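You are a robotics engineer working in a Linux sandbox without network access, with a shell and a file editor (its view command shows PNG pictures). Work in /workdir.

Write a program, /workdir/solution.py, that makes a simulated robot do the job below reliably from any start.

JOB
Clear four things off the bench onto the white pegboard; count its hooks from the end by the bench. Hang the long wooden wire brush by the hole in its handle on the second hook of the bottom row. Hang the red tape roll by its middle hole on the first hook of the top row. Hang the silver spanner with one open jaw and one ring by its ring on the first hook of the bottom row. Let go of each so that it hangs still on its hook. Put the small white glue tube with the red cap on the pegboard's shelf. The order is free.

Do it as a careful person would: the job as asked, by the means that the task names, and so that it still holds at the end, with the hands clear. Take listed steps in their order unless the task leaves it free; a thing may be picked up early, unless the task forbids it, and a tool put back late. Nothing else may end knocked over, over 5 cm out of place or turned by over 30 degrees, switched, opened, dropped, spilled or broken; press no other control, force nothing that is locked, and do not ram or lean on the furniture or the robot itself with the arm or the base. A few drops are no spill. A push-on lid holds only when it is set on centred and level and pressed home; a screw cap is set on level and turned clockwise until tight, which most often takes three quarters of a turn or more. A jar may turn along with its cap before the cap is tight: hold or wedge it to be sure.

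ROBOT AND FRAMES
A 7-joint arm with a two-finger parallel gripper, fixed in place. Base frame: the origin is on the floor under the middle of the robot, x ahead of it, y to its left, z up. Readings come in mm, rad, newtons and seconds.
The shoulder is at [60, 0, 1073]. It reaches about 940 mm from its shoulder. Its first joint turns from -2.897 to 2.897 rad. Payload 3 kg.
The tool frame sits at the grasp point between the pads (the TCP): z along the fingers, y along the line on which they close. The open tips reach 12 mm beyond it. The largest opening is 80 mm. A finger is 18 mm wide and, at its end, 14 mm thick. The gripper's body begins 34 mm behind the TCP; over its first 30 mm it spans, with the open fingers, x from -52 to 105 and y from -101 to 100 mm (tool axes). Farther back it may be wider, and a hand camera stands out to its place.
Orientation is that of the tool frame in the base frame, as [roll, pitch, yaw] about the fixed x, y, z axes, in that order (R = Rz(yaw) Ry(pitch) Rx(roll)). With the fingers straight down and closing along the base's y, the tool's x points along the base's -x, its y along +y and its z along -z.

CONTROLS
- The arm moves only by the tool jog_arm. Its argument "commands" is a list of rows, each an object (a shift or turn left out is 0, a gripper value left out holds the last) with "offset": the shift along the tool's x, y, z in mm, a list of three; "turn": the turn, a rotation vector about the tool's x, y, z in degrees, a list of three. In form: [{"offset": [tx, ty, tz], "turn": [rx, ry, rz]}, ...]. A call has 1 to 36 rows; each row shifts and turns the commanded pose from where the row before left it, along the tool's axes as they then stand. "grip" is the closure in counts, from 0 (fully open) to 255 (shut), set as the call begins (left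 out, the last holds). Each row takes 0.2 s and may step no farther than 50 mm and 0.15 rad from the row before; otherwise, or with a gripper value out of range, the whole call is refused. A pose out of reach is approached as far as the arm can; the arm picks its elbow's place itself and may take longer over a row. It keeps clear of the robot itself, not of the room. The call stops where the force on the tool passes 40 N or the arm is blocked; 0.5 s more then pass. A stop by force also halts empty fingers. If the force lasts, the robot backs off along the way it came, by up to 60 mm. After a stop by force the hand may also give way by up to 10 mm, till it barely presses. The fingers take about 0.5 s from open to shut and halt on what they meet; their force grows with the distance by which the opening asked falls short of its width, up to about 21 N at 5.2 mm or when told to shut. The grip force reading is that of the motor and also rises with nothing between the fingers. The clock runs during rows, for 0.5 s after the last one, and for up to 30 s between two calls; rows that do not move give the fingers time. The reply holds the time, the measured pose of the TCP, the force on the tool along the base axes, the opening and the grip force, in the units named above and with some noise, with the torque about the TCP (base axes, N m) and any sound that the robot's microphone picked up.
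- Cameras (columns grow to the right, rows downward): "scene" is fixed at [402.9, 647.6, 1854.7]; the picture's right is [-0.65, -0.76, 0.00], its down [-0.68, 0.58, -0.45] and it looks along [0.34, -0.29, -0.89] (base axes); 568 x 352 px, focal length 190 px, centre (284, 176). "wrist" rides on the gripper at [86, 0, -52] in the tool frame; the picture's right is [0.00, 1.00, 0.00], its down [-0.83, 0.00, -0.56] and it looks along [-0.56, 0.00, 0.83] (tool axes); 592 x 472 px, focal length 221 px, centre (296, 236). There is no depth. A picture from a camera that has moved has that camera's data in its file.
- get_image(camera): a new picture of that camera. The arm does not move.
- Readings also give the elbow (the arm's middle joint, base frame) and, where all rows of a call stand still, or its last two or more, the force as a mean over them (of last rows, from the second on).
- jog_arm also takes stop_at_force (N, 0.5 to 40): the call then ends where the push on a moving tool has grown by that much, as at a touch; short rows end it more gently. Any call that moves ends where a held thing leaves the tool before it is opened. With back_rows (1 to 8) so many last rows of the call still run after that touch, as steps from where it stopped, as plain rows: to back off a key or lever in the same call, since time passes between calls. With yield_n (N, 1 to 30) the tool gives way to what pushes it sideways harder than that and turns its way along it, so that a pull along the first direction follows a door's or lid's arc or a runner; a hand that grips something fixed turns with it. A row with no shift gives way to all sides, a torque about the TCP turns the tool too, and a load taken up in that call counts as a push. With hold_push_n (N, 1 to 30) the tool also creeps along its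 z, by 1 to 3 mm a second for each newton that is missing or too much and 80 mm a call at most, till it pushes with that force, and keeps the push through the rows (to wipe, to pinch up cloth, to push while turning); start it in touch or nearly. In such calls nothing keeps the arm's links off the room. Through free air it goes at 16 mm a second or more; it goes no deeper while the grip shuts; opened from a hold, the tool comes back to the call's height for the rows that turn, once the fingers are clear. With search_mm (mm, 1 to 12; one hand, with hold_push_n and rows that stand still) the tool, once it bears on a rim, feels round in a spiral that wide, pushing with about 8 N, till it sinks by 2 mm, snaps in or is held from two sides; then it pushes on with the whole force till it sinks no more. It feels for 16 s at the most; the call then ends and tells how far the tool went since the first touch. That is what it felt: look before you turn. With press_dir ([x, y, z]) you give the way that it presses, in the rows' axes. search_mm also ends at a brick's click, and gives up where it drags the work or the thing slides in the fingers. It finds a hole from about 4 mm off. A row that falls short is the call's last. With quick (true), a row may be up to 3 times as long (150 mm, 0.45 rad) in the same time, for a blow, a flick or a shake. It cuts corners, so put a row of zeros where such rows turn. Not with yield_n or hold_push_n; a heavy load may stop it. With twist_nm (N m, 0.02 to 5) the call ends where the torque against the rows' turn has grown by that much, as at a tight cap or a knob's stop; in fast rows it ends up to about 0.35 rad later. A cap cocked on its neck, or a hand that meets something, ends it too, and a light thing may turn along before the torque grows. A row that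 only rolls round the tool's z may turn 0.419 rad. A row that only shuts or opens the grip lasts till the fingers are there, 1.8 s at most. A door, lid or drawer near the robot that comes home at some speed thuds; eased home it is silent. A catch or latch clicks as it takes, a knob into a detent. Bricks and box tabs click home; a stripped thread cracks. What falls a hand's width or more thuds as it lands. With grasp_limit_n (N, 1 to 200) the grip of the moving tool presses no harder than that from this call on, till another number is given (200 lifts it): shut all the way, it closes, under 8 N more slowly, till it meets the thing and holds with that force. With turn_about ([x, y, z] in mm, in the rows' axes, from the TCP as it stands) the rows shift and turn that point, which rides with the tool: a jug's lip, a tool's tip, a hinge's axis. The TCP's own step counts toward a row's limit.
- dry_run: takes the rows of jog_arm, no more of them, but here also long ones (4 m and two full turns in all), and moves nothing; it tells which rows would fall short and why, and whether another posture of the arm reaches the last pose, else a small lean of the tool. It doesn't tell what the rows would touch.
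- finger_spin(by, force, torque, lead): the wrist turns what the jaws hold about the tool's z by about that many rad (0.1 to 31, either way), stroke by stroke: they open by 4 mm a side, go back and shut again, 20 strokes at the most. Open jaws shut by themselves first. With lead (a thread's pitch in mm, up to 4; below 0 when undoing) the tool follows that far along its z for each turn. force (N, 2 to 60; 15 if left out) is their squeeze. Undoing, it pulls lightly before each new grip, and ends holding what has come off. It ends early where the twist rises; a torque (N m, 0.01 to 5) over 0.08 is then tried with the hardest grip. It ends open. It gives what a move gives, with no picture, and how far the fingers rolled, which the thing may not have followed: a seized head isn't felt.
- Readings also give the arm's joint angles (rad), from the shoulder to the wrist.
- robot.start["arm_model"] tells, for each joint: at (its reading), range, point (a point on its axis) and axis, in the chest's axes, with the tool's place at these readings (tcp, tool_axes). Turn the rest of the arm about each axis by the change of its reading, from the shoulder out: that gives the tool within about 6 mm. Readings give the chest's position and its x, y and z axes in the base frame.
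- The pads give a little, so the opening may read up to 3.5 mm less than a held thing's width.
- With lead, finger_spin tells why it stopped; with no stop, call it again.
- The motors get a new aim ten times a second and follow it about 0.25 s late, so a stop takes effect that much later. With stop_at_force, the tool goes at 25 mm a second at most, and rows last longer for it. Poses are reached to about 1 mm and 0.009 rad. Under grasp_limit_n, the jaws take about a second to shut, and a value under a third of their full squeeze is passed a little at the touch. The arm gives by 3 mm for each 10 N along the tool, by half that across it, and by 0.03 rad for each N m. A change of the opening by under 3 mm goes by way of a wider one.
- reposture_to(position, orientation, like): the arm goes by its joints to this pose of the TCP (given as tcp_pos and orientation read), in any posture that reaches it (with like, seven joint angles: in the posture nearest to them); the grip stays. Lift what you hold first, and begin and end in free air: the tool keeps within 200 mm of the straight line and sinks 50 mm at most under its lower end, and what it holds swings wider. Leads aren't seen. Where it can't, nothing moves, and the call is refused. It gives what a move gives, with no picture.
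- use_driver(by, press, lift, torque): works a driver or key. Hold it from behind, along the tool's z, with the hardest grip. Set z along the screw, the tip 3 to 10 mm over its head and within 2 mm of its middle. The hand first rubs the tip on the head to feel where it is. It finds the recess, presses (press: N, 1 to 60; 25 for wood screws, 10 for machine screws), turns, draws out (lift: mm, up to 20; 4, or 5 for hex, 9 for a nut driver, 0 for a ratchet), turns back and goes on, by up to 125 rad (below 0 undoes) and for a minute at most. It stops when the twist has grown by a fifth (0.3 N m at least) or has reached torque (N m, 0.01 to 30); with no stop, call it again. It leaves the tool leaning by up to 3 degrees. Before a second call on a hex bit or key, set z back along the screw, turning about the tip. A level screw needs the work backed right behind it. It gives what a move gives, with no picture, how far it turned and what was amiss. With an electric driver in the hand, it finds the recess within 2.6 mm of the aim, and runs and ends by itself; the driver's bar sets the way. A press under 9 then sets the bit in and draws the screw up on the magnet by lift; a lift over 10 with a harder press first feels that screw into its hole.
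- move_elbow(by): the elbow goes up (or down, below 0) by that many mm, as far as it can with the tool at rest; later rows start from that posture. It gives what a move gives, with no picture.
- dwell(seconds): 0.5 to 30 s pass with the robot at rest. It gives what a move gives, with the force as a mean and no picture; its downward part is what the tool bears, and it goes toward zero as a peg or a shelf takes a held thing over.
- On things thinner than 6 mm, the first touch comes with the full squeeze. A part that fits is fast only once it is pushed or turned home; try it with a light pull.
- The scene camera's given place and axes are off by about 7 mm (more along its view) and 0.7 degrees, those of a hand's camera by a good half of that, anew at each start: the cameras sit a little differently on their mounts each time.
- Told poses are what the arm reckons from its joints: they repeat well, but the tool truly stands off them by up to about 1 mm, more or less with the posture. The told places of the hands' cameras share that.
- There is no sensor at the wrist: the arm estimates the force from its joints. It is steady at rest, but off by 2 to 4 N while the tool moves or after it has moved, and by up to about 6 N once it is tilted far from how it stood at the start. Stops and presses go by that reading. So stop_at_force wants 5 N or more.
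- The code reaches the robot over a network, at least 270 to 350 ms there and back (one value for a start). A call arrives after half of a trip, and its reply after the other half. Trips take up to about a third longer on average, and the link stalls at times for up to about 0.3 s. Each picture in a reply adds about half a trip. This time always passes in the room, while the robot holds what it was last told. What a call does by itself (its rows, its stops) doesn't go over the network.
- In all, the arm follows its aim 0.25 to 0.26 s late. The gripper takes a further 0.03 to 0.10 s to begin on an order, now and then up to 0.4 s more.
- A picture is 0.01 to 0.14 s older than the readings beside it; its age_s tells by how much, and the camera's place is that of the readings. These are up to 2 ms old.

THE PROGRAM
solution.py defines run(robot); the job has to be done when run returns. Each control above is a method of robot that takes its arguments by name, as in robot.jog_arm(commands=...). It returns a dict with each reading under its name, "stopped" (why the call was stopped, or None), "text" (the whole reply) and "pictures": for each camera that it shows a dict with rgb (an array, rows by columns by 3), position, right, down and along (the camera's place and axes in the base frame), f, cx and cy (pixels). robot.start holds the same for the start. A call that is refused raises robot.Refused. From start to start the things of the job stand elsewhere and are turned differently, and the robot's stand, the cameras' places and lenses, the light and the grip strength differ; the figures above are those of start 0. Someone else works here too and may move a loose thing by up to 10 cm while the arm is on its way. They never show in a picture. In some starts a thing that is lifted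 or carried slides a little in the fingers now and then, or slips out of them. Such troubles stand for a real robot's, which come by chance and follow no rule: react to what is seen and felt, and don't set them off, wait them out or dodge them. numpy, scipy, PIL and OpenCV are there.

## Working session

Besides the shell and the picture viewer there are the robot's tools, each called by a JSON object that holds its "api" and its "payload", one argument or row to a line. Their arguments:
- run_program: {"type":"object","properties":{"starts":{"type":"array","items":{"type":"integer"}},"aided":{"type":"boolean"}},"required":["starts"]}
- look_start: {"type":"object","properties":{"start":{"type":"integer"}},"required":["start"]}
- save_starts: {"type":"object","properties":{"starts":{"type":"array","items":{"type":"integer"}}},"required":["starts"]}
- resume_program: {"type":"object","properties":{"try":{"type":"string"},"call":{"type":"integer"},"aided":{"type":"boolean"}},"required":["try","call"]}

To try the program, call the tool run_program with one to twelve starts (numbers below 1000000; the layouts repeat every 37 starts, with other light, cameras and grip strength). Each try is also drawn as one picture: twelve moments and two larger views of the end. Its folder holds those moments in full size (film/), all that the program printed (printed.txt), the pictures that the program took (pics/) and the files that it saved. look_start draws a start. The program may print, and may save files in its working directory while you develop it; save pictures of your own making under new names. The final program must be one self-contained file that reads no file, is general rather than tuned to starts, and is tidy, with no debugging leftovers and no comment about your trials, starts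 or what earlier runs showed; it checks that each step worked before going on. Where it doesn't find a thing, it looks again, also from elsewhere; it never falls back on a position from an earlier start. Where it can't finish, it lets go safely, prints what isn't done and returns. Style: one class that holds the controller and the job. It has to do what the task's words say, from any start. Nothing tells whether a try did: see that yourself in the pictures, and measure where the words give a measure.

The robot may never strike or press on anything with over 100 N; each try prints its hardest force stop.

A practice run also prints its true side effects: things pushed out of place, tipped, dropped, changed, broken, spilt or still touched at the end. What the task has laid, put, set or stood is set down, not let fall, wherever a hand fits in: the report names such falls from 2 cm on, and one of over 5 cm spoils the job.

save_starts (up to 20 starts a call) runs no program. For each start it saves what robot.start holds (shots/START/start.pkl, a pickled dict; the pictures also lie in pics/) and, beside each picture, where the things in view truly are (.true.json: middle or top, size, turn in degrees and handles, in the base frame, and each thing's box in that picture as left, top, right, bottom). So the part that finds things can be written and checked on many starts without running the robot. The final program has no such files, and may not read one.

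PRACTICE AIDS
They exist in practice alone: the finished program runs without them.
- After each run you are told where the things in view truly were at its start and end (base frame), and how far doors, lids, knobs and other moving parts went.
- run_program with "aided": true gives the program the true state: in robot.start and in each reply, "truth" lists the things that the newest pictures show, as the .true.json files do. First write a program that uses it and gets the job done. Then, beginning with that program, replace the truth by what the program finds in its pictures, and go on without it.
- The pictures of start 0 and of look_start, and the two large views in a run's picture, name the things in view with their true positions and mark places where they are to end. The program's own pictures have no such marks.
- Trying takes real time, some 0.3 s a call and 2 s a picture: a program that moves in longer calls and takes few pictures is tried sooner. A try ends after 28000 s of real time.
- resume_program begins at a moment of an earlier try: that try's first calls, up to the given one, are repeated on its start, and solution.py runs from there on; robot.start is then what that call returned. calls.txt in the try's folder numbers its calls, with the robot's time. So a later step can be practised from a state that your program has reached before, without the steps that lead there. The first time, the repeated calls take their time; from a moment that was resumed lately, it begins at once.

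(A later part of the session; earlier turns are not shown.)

View /workdir/runs/017_start1/film.png

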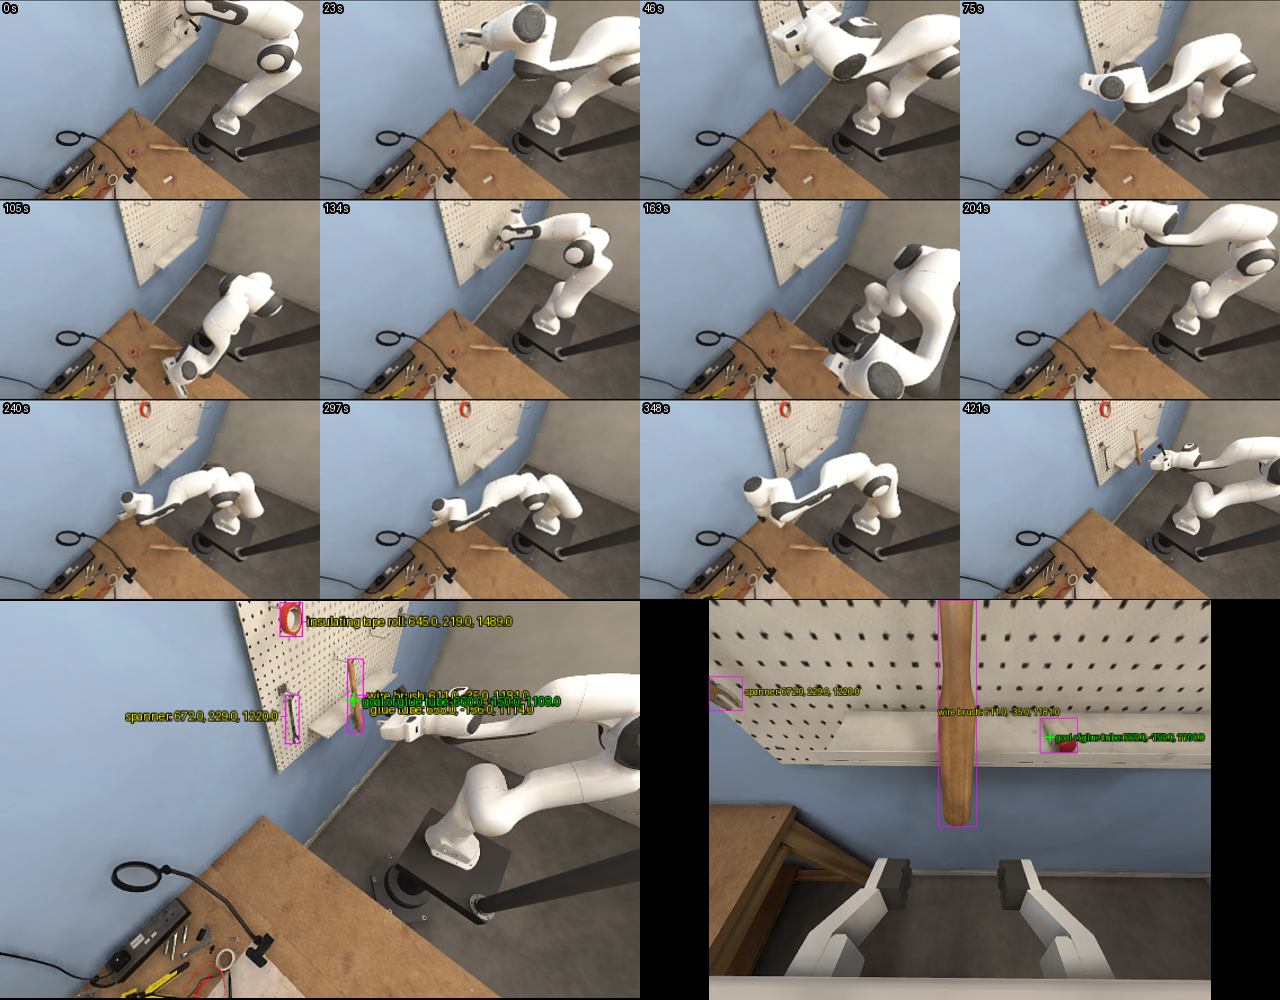

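```bash
cd /workdir && wc -l src/* dev/*.py && cat src/10_geom.py src/20_pictures.py
```

```text
  138 src/10_geom.py
   85 src/20_pictures.py
   81 src/30_shapes.py
   80 src/40_arm.py
  189 src/45_board.py
  143 src/50_things.py
  204 src/60_control.py
  166 src/70_job.py
   35 dev/base.py
   16 dev/collect.py
   35 dev/common.py
   34 dev/exp.py
   26 dev/exp2.py
   69 dev/fitbrush.py
   41 dev/kin.py
   39 dev/lat.py
   38 dev/lib.py
   27 dev/probe.py
   13 dev/sheet.py
   28 dev/t1.py
    7 dev/t10.py
   33 dev/t2.py
   17 dev/t3.py
   18 dev/t4.py
    6 dev/t5.py
    8 dev/t6.py
   11 dev/t7.py
   10 dev/t8.py
   14 dev/t9.py
   31 dev/tail.py
 1642 total
"""Clears a wire brush, a tape roll, a spanner and a glue tube from the bench onto the pegboard.

Lengths are in mm, poses are 4 x 4 matrices. Once the pegboard is found, all poses are in the
room frame: x into the board from its face, y towards the bench from its last column of holes,
z up from the floor.
"""
from collections import namedtuple
from contextlib import suppress
from itertools import islice, product
from operator import itemgetter

import cv2
import numpy as np
from scipy import ndimage
from scipy.interpolate import PchipInterpolator
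from scipy.optimize import least_squares
from scipy.spatial import cKDTree
from scipy.spatial.transform import Rotation

X, Y, Z = np.eye(3)


# ---------------------------------------------------------------- geometry

def norm(v):
    return np.sqrt(np.einsum("...i,...i", v, v))


def unit(v):
    return v / np.maximum(norm(v), 1e-9)[..., None]


def frame(axes=np.eye(3), origin=(0, 0, 0)):
    pose = np.eye(4)
    pose[:3, :3], pose[:3, 3] = axes, origin
    return pose


def shift(x=0, y=0, z=0):
    return frame(origin=(x, y, z))


def turn(axis, degrees):
    return frame(Rotation.from_rotvec(axis * np.radians(degrees)).as_matrix())


def twist(v):
    """The pose made of a shift and a rotation vector."""
    return frame(cv2.Rodrigues(np.array(v[3:], float))[0], v[:3])


def inverse(pose):
    return frame(pose[:3, :3].T, -pose[:3, 3] @ pose[:3, :3])


def between(a, b):
    """The shift and rotation vector, in the axes of a, that lead from a to b."""
    step = inverse(a) @ b
    return np.r_[step[:3, 3], Rotation.from_matrix(step[:3, :3]).as_rotvec()]


def carry(pose, points):
    return np.asarray(points) @ pose[:3, :3].T + pose[:3, 3]


def heading(v):
    return np.degrees(np.arctan2(v[1], v[0]))


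def roll_pitch_yaw(pose):
    yaw = heading(pose[:3, 0])
    rest = turn(Z, -yaw) @ pose
    return np.radians([-heading(rest[1, 1:]), -heading(rest[::2, 0]), yaw])


def subdivide(start, poses, step, angle):
    """The poses along straight legs through the given ones, at most step mm and angle rad apart."""
    path = []
    for goal in poses:
        leg = between(start, goal)
        count = max(1, int(np.ceil(max(norm(leg[:3]) / step, norm(leg[3:]) / angle))))
        path += [start @ twist(leg * (i + 1) / count) for i in range(count)]
        start = goal
    return path


def segment_distance(points, a, b):
    points, way = points - a, np.subtract(b, a)
    return norm(points - np.clip(points @ way / max(way @ way, 1e-9), 0, 1)[..., None] * way)


def box_distance(points, low, high):
    outside = np.maximum(np.subtract(low, points), np.subtract(points, high))
    deepest = np.maximum(np.maximum(outside[..., 0], outside[..., 1]), outside[..., 2])
    return norm(np.maximum(outside, 0)) + np.minimum(deepest, 0)


def beads(rods):
    """Spheres (x, y, z, radius) that fill the rods; a rod is two ends and a radius."""
    return np.concatenate([np.linspace([*a, r], [*b, r], int(0.7 * norm(np.subtract(a, b)) / r) + 2)
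                           for a, b, r in rods])


def carry_beads(poses, spheres):
    """The spheres at each of many poses."""
    poses = np.asarray(poses)
    placed = np.tile(spheres, (len(poses), 1, 1))
    placed[..., :3] = spheres[:, :3] @ poses[:, :3, :3].transpose(0, 2, 1) + poses[:, None, :3, 3]
    return placed


def carry_rods(pose, rods):
    return [(carry(pose, a), carry(pose, b), r) for a, b, r in rods]


def clearance(spheres, boxes=(), rods=()):
    """For each set of spheres, its smallest gap to the boxes and rods."""
    centres, gap = spheres[..., :3], np.inf
    for low, high in boxes:
        gap = np.minimum(gap, box_distance(centres, low, high))
    for a, b, radius in rods:
        gap = np.minimum(gap, segment_distance(centres, a, b) - radius)
    return (gap - spheres[..., 3]).min(-1)


def looking(eye, target, up=Z):
    """The pose of a camera at eye that looks at target."""
    along = unit(np.subtract(target, eye))
    right = unit(np.cross(along, up))
    return frame(np.c_[right, np.cross(along, right), along], eye)


FINGERS_DOWN = turn(X, 180)


def facing(dip, roll=0):
    """The tool pointing along x, dipped by so many degrees; with no roll, the camera is on top."""
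    return turn(Y, dip - 90) @ FINGERS_DOWN @ turn(Z, roll)


# ---------------------------------------------------------------- pictures

Picture = namedtuple("Picture", "rgb pose f centre free")   # free: pixels that the hand doesn't hide


def told_pose(shot):
    return frame(Rotation.from_matrix(np.c_[shot["right"], shot["down"], shot["along"]]).as_matrix(), shot["position"])


def project(picture, points):
    local = carry(inverse(picture.pose), points)
    return local[..., :2] / np.maximum(local[..., 2:], 1) * picture.f + picture.centre


def rays(picture, pixels):
    flat = (pixels - picture.centre) / picture.f
    return np.concatenate([flat, np.ones_like(flat[..., :1])], -1) @ picture.pose[:3, :3].T


def sample(image, pixels, method=cv2.INTER_LINEAR):
    """The image's values at a two-dimensional array of pixels; zero outside of it."""
    return cv2.remap(image, np.clip(pixels, -9, 9999).astype(np.float32), None, method)


def in_view(picture, pixels):
    return sample(picture.free, pixels, cv2.INTER_NEAREST) > 0


def blur(image, sigma):
    return cv2.GaussianBlur(image.astype(np.float32), (0, 0), sigma)


def edge_normals(picture, points, tangents):
    pixels = project(picture, points)
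    return pixels, unit(project(picture, points + 0.1 * tangents) - pixels)[..., ::-1] * (1, -1)


def nearest_edges(picture, pixels, normals, reach):
    """For each pixel, how far along its normal the likeliest edge lies, and that edge's contrast."""
    offsets = np.arange(-2.5 * reach - 1, 2.5 * reach + 1.01, 0.25)
    line = pixels[:, None] + normals[:, None] * offsets[:, None]
    along = normals[:, None, ::-1] * (1, -1)
    profile = sum(sample(picture.rgb, line + k * along, cv2.INTER_CUBIC) for k in (-1.5, 0, 1.5)) / 3
    slope, offsets = norm(profile[:, 4:] - profile[:, :-4]), offsets[3:-3]
    before, here, after = slope[:, :-2], slope[:, 1:-1], slope[:, 2:]
    peaks = here * (here >= before) * (here > after)
    best = np.arange(len(pixels)), (np.sqrt(peaks) * np.exp(-0.5 * (offsets / reach) ** 2)).argmax(1)
    fine = 0.125 * (after - before)[best] / np.maximum((2 * here - before - after)[best], 1e-3)
    return offsets[best[1]] + np.clip(fine, -0.2, 0.2), peaks[best]


def fit_outline(picture, outline, pose, spread, reaches=(5, 3, 2, 1.5, 1.5), prior=None):
    """Moves a shape till its outline lies on the picture's edges.

    spread tells how far each of the pose's six freedoms may be from the prior pose. Gives the pose
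    and the share of the outline that lies on an edge.
    """
    prior = pose if prior is None else prior
    share = 0
    for reach in reaches:
        points, tangents = outline(carry(inverse(pose), picture.pose[:3, 3]))
        pixels, normals = edge_normals(picture, carry(pose, points), tangents @ pose[:3, :3].T)
        seen = in_view(picture, pixels[None])[0]
        if seen.sum() < 12:
            return pose, 0
        points, pixels, normals = points[seen], pixels[seen], normals[seen]
        offset, contrast = nearest_edges(picture, pixels, normals, reach)
        trust = np.minimum(contrast / 10, 1)
        moves = [project(picture, carry(pose @ twist(v), points)) - pixels for v in np.eye(6) * 1e-4]
        jacobian = (np.array(moves) * normals).sum(-1).T / 1e-4
        stiffness, strain, step = np.diag(1 / np.square(spread)), between(prior, pose), np.zeros(6)
        for scale in np.geomspace(reach, 0.4 * reach, 5):
            weighted = jacobian.T * trust / (1 + ((offset - jacobian @ step) / scale) ** 2) ** 2
            step = np.linalg.solve(weighted @ jacobian + stiffness, weighted @ offset - stiffness @ strain)
        pose = pose @ twist(step)
        share = np.mean(trust * np.exp(-0.5 * ((offset - jacobian @ step) / 0.8) ** 2))
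    return pose, share


def best_fit(picture, outline, guesses, spread, reaches, prior=None):
    """Fits a shape from each of several guesses and keeps the best fit."""
    fits = [fit_outline(picture, outline, guess, spread, reaches, prior) for guess in guesses]
    return max(fits, key=lambda fit: fit[1])
```

```bash
cd /workdir && cat src/30_shapes.py src/40_arm.py src/45_board.py
```

```text
# ---------------------------------------------------------------- shapes
# A shape is a function that gives the points and tangents of its outline as seen from an eye.
# A thing's frame has its origin on the bench under its middle, z up and x towards its hole or cap.

def loft(x, half_width, half_height, middle, power=2.0):
    """A smooth body along x with superelliptic cross-sections."""
    angle = np.linspace(0, 2 * np.pi, 41) + 0.01
    radius = (abs(np.cos(angle)) ** power + abs(np.sin(angle)) ** power) ** (-1 / power)
    mesh = np.stack([np.outer(x, np.ones(41)), np.outer(half_width, radius * np.cos(angle)),
                     middle[:, None] + np.outer(half_height, radius * np.sin(angle))], -1)
    normals = unit(np.cross(np.gradient(mesh, axis=1), np.gradient(mesh, axis=0))).reshape(-1, 3)
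    index, mesh = np.arange(len(normals)).reshape(len(x), -1), mesh.reshape(-1, 3)
    a = np.r_[index[:, :-1].ravel(), index[:-1, ::3].ravel()]
    b = np.r_[index[:, 1:].ravel(), index[1:, ::3].ravel()]

    def outline(eye):
        facing = ((eye - mesh) * normals).sum(1)
        crossing = facing[a] * facing[b] < 0
        i, j = a[crossing], b[crossing]
        t = (facing[i] / (facing[i] - facing[j]))[:, None]
        points = mesh[i] * (1 - t) + mesh[j] * t
        return points, unit(np.cross(normals[i] * (1 - t) + normals[j] * t, eye - points))
    return outline


def wall(corners, top, foot=None):
    """An upright wall along a line of corners, with the material on its left."""
    corners = np.asarray(corners, float)
    run = np.r_[0, np.cumsum(norm(np.diff(corners, axis=0)))]
    line = np.c_[[np.interp(np.arange(0.5, run[-1], 1.5), run, c) for c in corners.T]].T
    line = np.c_[line, np.zeros(len(line))]
    tangents = unit(np.gradient(line, axis=0))

    def outline(eye):
        if foot is None:
            return line + top * Z, tangents
        shown = (unit(eye - line) * np.cross(tangents, Z)).sum(1) > 0.15
        return np.r_[line + top * Z, line[shown] + foot * Z], np.r_[tangents, tangents[shown]]
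    return outline


def arc(x, y, radius, start=0, end=360):
    angle = np.radians(np.linspace(start, end, 40))
    return np.c_[x + radius * np.cos(angle), y + radius * np.sin(angle)]


def joined(*shapes):
    return lambda eye: tuple(np.concatenate(part) for part in zip(*(shape(eye) for shape in shapes)))


def brush_wood():
    end = np.cos(np.linspace(0.3, np.pi / 2, 7))
    x = np.r_[-119 - 15.5 * end, np.arange(-114, -30, 4), np.arange(-30, 121, 2), 122.5 + 13 * end[::-1]]
    taper = (1 - end ** 1.68) ** (1 / 1.68)
    taper = np.r_[taper, np.ones(len(x) - 14), taper[::-1]]
    width = PchipInterpolator([-115, -60, -12, -2, 6, 14, 22, 40, 70, 100, 122],
                              [15.05, 15.2, 15, 13.35, 11, 9.8, 9.4, 9.73, 10.63, 11.6, 12.1])
    return loft(x, width(np.clip(x, -115, 122)) * taper,
                np.interp(x, [-10, 20, 70, 122], [8.5, 7.9, 7.3, 7.2]) * taper,
                np.interp(x, [-135, -10, 20, 70, 135], [28.5, 28.7, 30.1, 31.3, 33.3]), 3.2)


def spanner_shape():
    x = np.linspace(-59, 65, 60)
    width = np.interp(x, [-60, -50, -40, 0, 30, 55, 66], [9.2, 7.8, 7.1, 6.2, 5.8, 5.8, 6.8])
    return joined(loft(x, width, np.full(60, 2), np.linspace(3.2, 4.4, 60), 3),
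                  wall(arc(75.6, 0, 10.35, -135, 135), 9, 0), wall(arc(75.6, 0, 7.3, 360, 0), 9),
                  wall(arc(-72.3, 0, 14.6, 45, 130), 6.2, 0), wall(arc(-72.3, 0, 14.6, -130, -45), 6.2, 0))


def tube_shape():
    x = np.r_[-35.2, -35.15, np.arange(-35, 35.1, 1), 35.8, 35.95, 36]
    stations = [-35.2, -35, 19, 21, 22, 35, 35.8, 36]
    return loft(x, np.interp(x, stations, [0.5, 10.8, 8.7, 7.5, 8.2, 8, 7.5, 0.5]),
                np.interp(x, stations, [0.1, 0.6, 8.6, 7.5, 8.2, 8, 7.5, 0.5]), 6.4 + 0.16 * x)


def tape_shape():
    return joined(wall(arc(0, 0, 27.8), 18, 0), wall(arc(0, 0, 20.3, 360, 0), 18))


# ---------------------------------------------------------------- the arm

Arm = namedtuple("Arm", "base points axes at limits tool")

# The links behind joints 3 to 6 as rods, from the shoulder, with all joints at zero.
LINK_RODS = {
    2: [((0, 0, 120), (0, 0, 256), 58), ((82, 10, 316), (82, 60, 316), 55)],
    3: [((82, -10, 316), (82, -60, 316), 55), ((0, 0, 376), (0, 0, 420), 57)],
    4: [((0, 0, 470), (0, 20, 500), 57), ((0, 65, 535), (0, 95, 650), 36), ((0, -5, 700), (0, 82, 700), 52)],
    5: [((-88, 0, 640), (-88, 0, 725), 50)],
}
# The palm, the camera and the wrist in the tool frame.
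HAND_RODS = ([((x, -91, z), (x, 91, z), 12) for x, z in ((-6, -46), (6, -46), (-13, -90), (13, -90))]
             + [((x, -16, z), (x, 16, z), 12) for x, z in ((94, -64), (72, -70), (95, -90), (55, -95))]
             + [((0, -80, -68), (0, 80, -68), 23), ((-42, 0, -54), (-42, 0, -100), 12),
                ((0, 0, -120), (0, 0, -150), 46), ((40, 0, -123), (68, 0, -123), 21)])
# The camera pole, its head and the robot's column in the base frame.
STAND_RODS = [((-150, 178, 700), (-150, 178, 1560), 25), ((-150, 148, 1530), (-150, 208, 1530), 70),
              ((40, 0, 0), (40, 0, 890), 90)]


def finger_rods(opening):
    tip, root = opening / 2 + 7, opening / 2 + 17
    return [rod for side in (-1, 1) for rod in [((0, side * (tip + 3), -8), (0, side * root, -30), 11)]
            + [((x, side * tip, 6), (x, side * tip, -4), 7) for x in (-4, 4)]]


def arm_from(readings):
    model = readings["arm_model"]
    chest = frame(np.transpose(readings["chest axes"]), readings["chest position"])
    tool = frame(Rotation.from_matrix(np.transpose(model["tool_axes"])).as_matrix(), model["tcp"])
    return Arm(np.eye(4), carry(chest, model["point"]), unit(model["axis"] @ chest[:3, :3].T),
               np.array(model["at"]), np.array(model["range"]), chest @ tool)


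def link_moves(arm, postures):
    """For each posture, how each link is moved from where the arm model has it."""
    screws = np.zeros((7, 4, 4))
    screws[:, :3, :3] = np.cross(np.eye(3), arm.axes[:, None])
    screws[:, :3, 3] = np.cross(arm.points, arm.axes)
    angle = (postures - arm.at)[..., None, None]
    moves = np.eye(4) + np.sin(angle) * screws + (1 - np.cos(angle)) * (screws @ screws)
    for k in range(7):
        moves[:, k] = (moves[:, k - 1] if k else arm.base) @ moves[:, k]
    return moves


def tool_poses(arm, postures):
    return link_moves(arm, postures)[:, 6] @ arm.tool


def link_beads(arm, postures):
    upright = link_moves(arm._replace(base=np.eye(4)), np.zeros((1, 7)))[0]
    moves = link_moves(arm, postures)
    return np.concatenate([carry_beads(moves[:, k] @ inverse(upright[k]) @ shift(*arm.points[1]), beads(rods))
                           for k, rods in LINK_RODS.items()], axis=1)


def reach(arm, postures, pose, rounds):
    """Bends each posture towards a tool pose. Gives the postures and which of them got there."""
    for _ in range(rounds):
        moves = link_moves(arm, postures)
        tools = moves[:, 6] @ arm.tool
        miss = np.c_[(pose[:3, 3] - tools[:, :3, 3]) / 1000,
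                     Rotation.from_matrix(pose[:3, :3] @ tools[:, :3, :3].transpose(0, 2, 1)).as_rotvec()]
        axes = np.einsum("nkij,kj->nki", moves[..., :3, :3], arm.axes)
        points = np.einsum("nkij,kj->nki", moves[..., :3, :3], arm.points) + moves[..., :3, 3]
        jacobian = np.concatenate([np.cross(axes, tools[:, None, :3, 3] - points) / 1000, axes], -1)
        damped = jacobian.transpose(0, 2, 1) @ jacobian + 1e-4 * np.eye(6)
        step = (jacobian @ np.linalg.solve(damped, miss[..., None]))[..., 0]
        postures = np.clip(postures + step / np.maximum(1, abs(step).max(1, keepdims=True) / 0.4), *arm.limits.T)
    return postures, norm(miss) < 1e-3


def joint_slack(arm, postures):
    """How far each posture is from a joint's limit or a stretched elbow, in rad."""
    slack = np.minimum(postures - arm.limits[:, 0], arm.limits[:, 1] - postures).min(1)
    return np.minimum(slack, postures[:, 3] - 0.6)


# ---------------------------------------------------------------- the pegboard

PITCH = 25.4
BENCH_TOP, SHELF_TOP = 820, 1108
BENCH = ((-2000, 124, 0), (20, 1000, BENCH_TOP))
SHELF = ((-100, -712, 1090), (0, -178, SHELF_TOP))
HOOK_SPACE = ((-135, -730, 1280), (0, -40, 1560))
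FIXED_BOXES = [
    ((20, -2000, 0), (200, 2000, 2500)),            # wall
    ((0, -730, 1000), (20, 13, 1612)),              # board
    ((-135, -730, 1490), (0, -430, 1560)),          # far hooks, top row
    ((-135, -730, 1285), (0, -570, 1350)),          # far hooks, bottom row
    ((-101, -712, 1090), (-96, -178, 1122)),        # the shelf's lip
    ((-2000, 500, 0), (20, 1000, 870)),             # gear at the back of the bench
    ((-2000, 600, 0), (20, 1000, 2500)),            # taller gear and the wall lamp
]
MAGNIFIER_RODS = [((-355, 470, 830), (-305, 455, 830), 28), ((-295, 455, 830), (-295, 455, 880), 16),
                  ((-295, 455, 880), (-88, 454, 1027), 14), ((-88, 454, 1027), (-60, 467, 1095), 14),
                  ((-60, 505, 1149), (-60, 505, 1149), 58)]
# The tool's y, z, yaw, dip and roll for the pictures of the board.
BOARD_VIEWS = [(-200, 1470, 0, 30, 180), (-370, 1440, 30, 28, 170), (-10, 1420, -25, 34, 200),
               (-140, 1480, -25, 12, 265), (20, 1520, -25, 0, 345), (-190, 1530, 5, -5, 0),
               (-230, 1380, 0, 0, 0), (0, 1370, -20, 5, 0)]


def dark_dots(picture):
    """The middles of small dark spots on a light ground."""
    grey = picture.rgb.mean(2)
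    ground = blur(cv2.morphologyEx(grey, cv2.MORPH_CLOSE, np.ones((17, 17))), 2)
    dark = (1 - grey / np.maximum(ground, 1)) * (ground > 60)
    count, labels, stats, _ = cv2.connectedComponentsWithStats((dark > 0.2).astype(np.uint8))
    dots = np.reshape(ndimage.center_of_mass(dark - 0.17, labels, np.arange(1, count)), (-1, 2))[:, ::-1]
    sides, area = stats[1:, 2:4], stats[1:, 4]
    hidden = ndimage.minimum(picture.free, labels, np.arange(1, count)) == 0
    return dots[(area >= 2) & (area > 0.4 * sides.prod(1)) & (sides.max(1) < np.minimum(18, 3 * sides.min(1) + 1))
                & ~hidden]


def on_board(picture, pixels):
    """The y and z at which the pixels' rays meet the board's plane."""
    eye, sight = picture.pose[:3, 3], rays(picture, pixels)
    return (eye - sight * eye[0] / np.maximum(sight[..., :1], 0.05))[..., 1:]


def solid_cells(cells):
    """Which lattice cells belong to the largest closed patch."""
    index = tuple((cells - cells.min(0)).astype(int).T)
    taken = np.zeros(np.max(index, 1) + 1, bool)
    taken[index] = True
    patches = ndimage.label(ndimage.binary_opening(taken, np.ones((2, 3))))[0][index]
    return (patches > 0) & (patches == np.bincount(patches, patches > 0).argmax())


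def rough_board(picture):
    """From a picture posed in the base frame: the base's x, y and yaw in the room, and the height of a row of holes."""
    dots, best = dark_dots(picture), (0,)
    block = np.array(list(product((-1, 0, 1), repeat=2)))
    for yaw in np.arange(-70, 71, 4) - heading(picture.pose[:3, 2]):
        sight = carry(turn(Z, yaw), rays(picture, dots))
        ahead = sight[:, 0] > 0.3
        if ahead.sum() > 40:
            flat = sight[ahead, 1:] / sight[ahead, :1]
            tree = cKDTree(flat)
            spacing = np.median(tree.query(flat, 3)[0][:, 2])
            misfit = tree.query(flat[:, None] + block * spacing)[0].max(1) / spacing
            score = np.maximum(0.2 - misfit, 0).sum()
            if score > best[0]:
                best = score, yaw, PITCH / spacing, dots[ahead], flat / spacing, misfit.argmin()
    if best[0] < 1:
        return None
    _, yaw, distance, dots, places, seed = best
    places = places - places[seed]
    for radius in (1.5, 2.5, 4, 6, 9, 14, 22, 50):
        cells = places.round()
        good = (abs(places - cells).max(1) < 0.2) & (norm(cells) <= radius)
        if good.sum() < 7:
            return None
        places = cv2.perspectiveTransform(dots[None], cv2.findHomography(dots[good], cells[good])[0])[0]
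    good[good] = solid_cells(cells[good])
    if good.sum() < 50:
        return None
    dots, cells = dots[good], cells[good] - (cells[good, 0].max(), 0)
    eye = carry(turn(Z, yaw), picture.pose[:3, 3])
    return least_squares(lambda v: hole_errors(picture, v, dots, cells), [-distance - eye[0], 0, yaw, eye[2]]).x


def base_in_room(placing):
    return shift(*placing[:2]) @ turn(Z, placing[2])


def hole_errors(picture, placing, dots, cells):
    holes = np.c_[np.zeros(len(cells)), cells * PITCH + (0, placing[3])]
    return (project(picture._replace(pose=base_in_room(placing) @ picture.pose), holes) - dots).ravel()


def match_holes(picture, row_height):
    """The dots of a picture that are holes of the board, and their columns and rows."""
    dots = dark_dots(picture)
    spots = on_board(picture, dots)
    places = (spots - (0, row_height)) / PITCH
    nearest = places[np.argsort(norm(spots - picture.pose[1:3, 3]))[:120]]
    places -= np.angle(np.exp(2j * np.pi * nearest).sum(0)) / (2 * np.pi)
    good = abs(places - places.round()).max(1) < 0.2
    if good.any():
        good[good] = solid_cells(places[good].round())
    return dots[good], places[good].round()


def calibrate(pictures, placing):
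    """Refines the placing together with the camera's error on its mount, taking in one picture after another."""
    def errors(v):
        return np.concatenate([hole_errors(picture._replace(pose=picture.pose @ twist(v[4:])), v, *holes)
                               for picture, holes in zip(pictures, matches)] + [v[4:7] / (5, 5, 15), v[7:] / 0.01])

    values = np.r_[placing, np.zeros(6)]
    for count in range(1, len(pictures) + 2):
        matches = [match_holes(picture._replace(pose=base_in_room(values) @ picture.pose @ twist(values[4:])),
                               values[3]) for picture in pictures[:count]]
        values = least_squares(errors, values, loss="soft_l1", f_scale=0.5, x_scale="jac").x
    misfit = np.median(abs(errors(values)))
    values[1] -= PITCH * max(cells[:, 0].max(initial=-99) for _, cells in matches)
    return values[:4], twist(values[4:]), misfit


# A hook's prong leaves the board a little under a row of holes, rises gently and ends in a steep tip.
Prong = namedtuple("Prong", "y z length")
PRONG_DROP, PRONG_RADIUS, TIP_LENGTH = 20.75, 2.2, 19.3
TIP_RUNS = np.linspace(2, TIP_LENGTH - 1, 16)
SHANK_WAY, TIP_WAY = carry(turn(Y, 4), -X), carry(turn(Y, 66.3), -X)


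def on_prongs(prongs, runs):
    """The points that lie so many mm from the tip along each prong."""
    prongs, past_bend = np.asarray(prongs)[..., None, :], np.asarray(runs, float)[:, None] - TIP_LENGTH
    return (prongs[..., :1] * Y + prongs[..., 1:2] * Z + (prongs[..., 2:] - np.maximum(past_bend, 0)) * SHANK_WAY
            - np.minimum(past_bend, 0) * TIP_WAY)


def without_holes(picture, row_height):
    pixels = np.stack(np.meshgrid(*map(np.arange, picture.free.shape[::-1])), -1)
    places = (on_board(picture, pixels) - (0, row_height)) / PITCH
    holes = cv2.dilate((norm(places - places.round()) < 0.13).astype(np.uint8), np.ones((3, 3)))
    return picture._replace(free=picture.free * (1 - holes))


def wire_evidence(pictures, lines):
    """From 0 to 1, how plainly the pictures show a dark wire along each straight line of points."""
    total = count = 0
    for picture in pictures:
        shade, sight = np.log(picture.rgb.mean(2) + 5), lines - picture.pose[:3, 3]
        aside = unit(np.cross(sight, lines[:, -1:] - lines[:, :1]))
        aside *= PRONG_RADIUS + 1.3 * norm(sight)[..., None] / picture.f
        pixels = [project(picture, lines + side * aside) for side in (-1, 0, 1)]
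        left, middle, right = (sample(shade, p) for p in pixels)
        seen = np.all([in_view(picture, p) for p in pixels], axis=0)
        total += (np.tanh((np.minimum(left, right) - middle) / 0.15) * seen).mean(1)
        count += seen.mean(1)
    return total / np.maximum(count, 2)


def measure_prong(pictures, y, z):
    """The prong that best fits the pictures where a wire leaves the board at y and z."""
    column = PITCH * round(y / PITCH)
    options = np.array([(column if abs(y - column) < 3 else y, z, length) for length in np.arange(35, 140, 0.25)])
    evidence = wire_evidence(pictures, on_prongs(options, TIP_RUNS))
    return Prong(*options[ndimage.gaussian_filter1d(evidence, 4).argmax()])


def find_hooks(pictures, row_height):
    """The bottom row and the top row of hooks, each from the bench's end on. A hook is a list of prongs."""
    plain = [without_holes(picture, row_height) for picture in pictures]
    rows, across = [], np.arange(0, -420, -0.7)
    for z in np.arange(row_height % PITCH + 46 * PITCH, 1600, PITCH) - PRONG_DROP:
        stubs = on_prongs([(y, z, 46) for y in across], TIP_LENGTH + np.linspace(0, 32, 24))
        shanks = ndimage.gaussian_filter1d(wire_evidence(plain, stubs), 1)
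        hooks, weight = [], 0
        for peak in np.flatnonzero((shanks > 0.12) & (shanks == ndimage.maximum_filter1d(shanks, 35))):
            prong = measure_prong(pictures, across[peak], z)
            evidence = shanks[peak] + wire_evidence(plain, on_prongs([prong], TIP_RUNS))[0]
            if DEBUG: print(evidence.round(2), end=' ')
            if evidence > 0.75:
                if not hooks or hooks[-1][-1].y - prong.y > 35:
                    hooks.append([])
                hooks[-1].append(prong)
                weight += evidence
        rows.append((weight, z, hooks))
    return [hooks for _, _, hooks in sorted(sorted(rows)[-2:], key=lambda row: row[1])]
```

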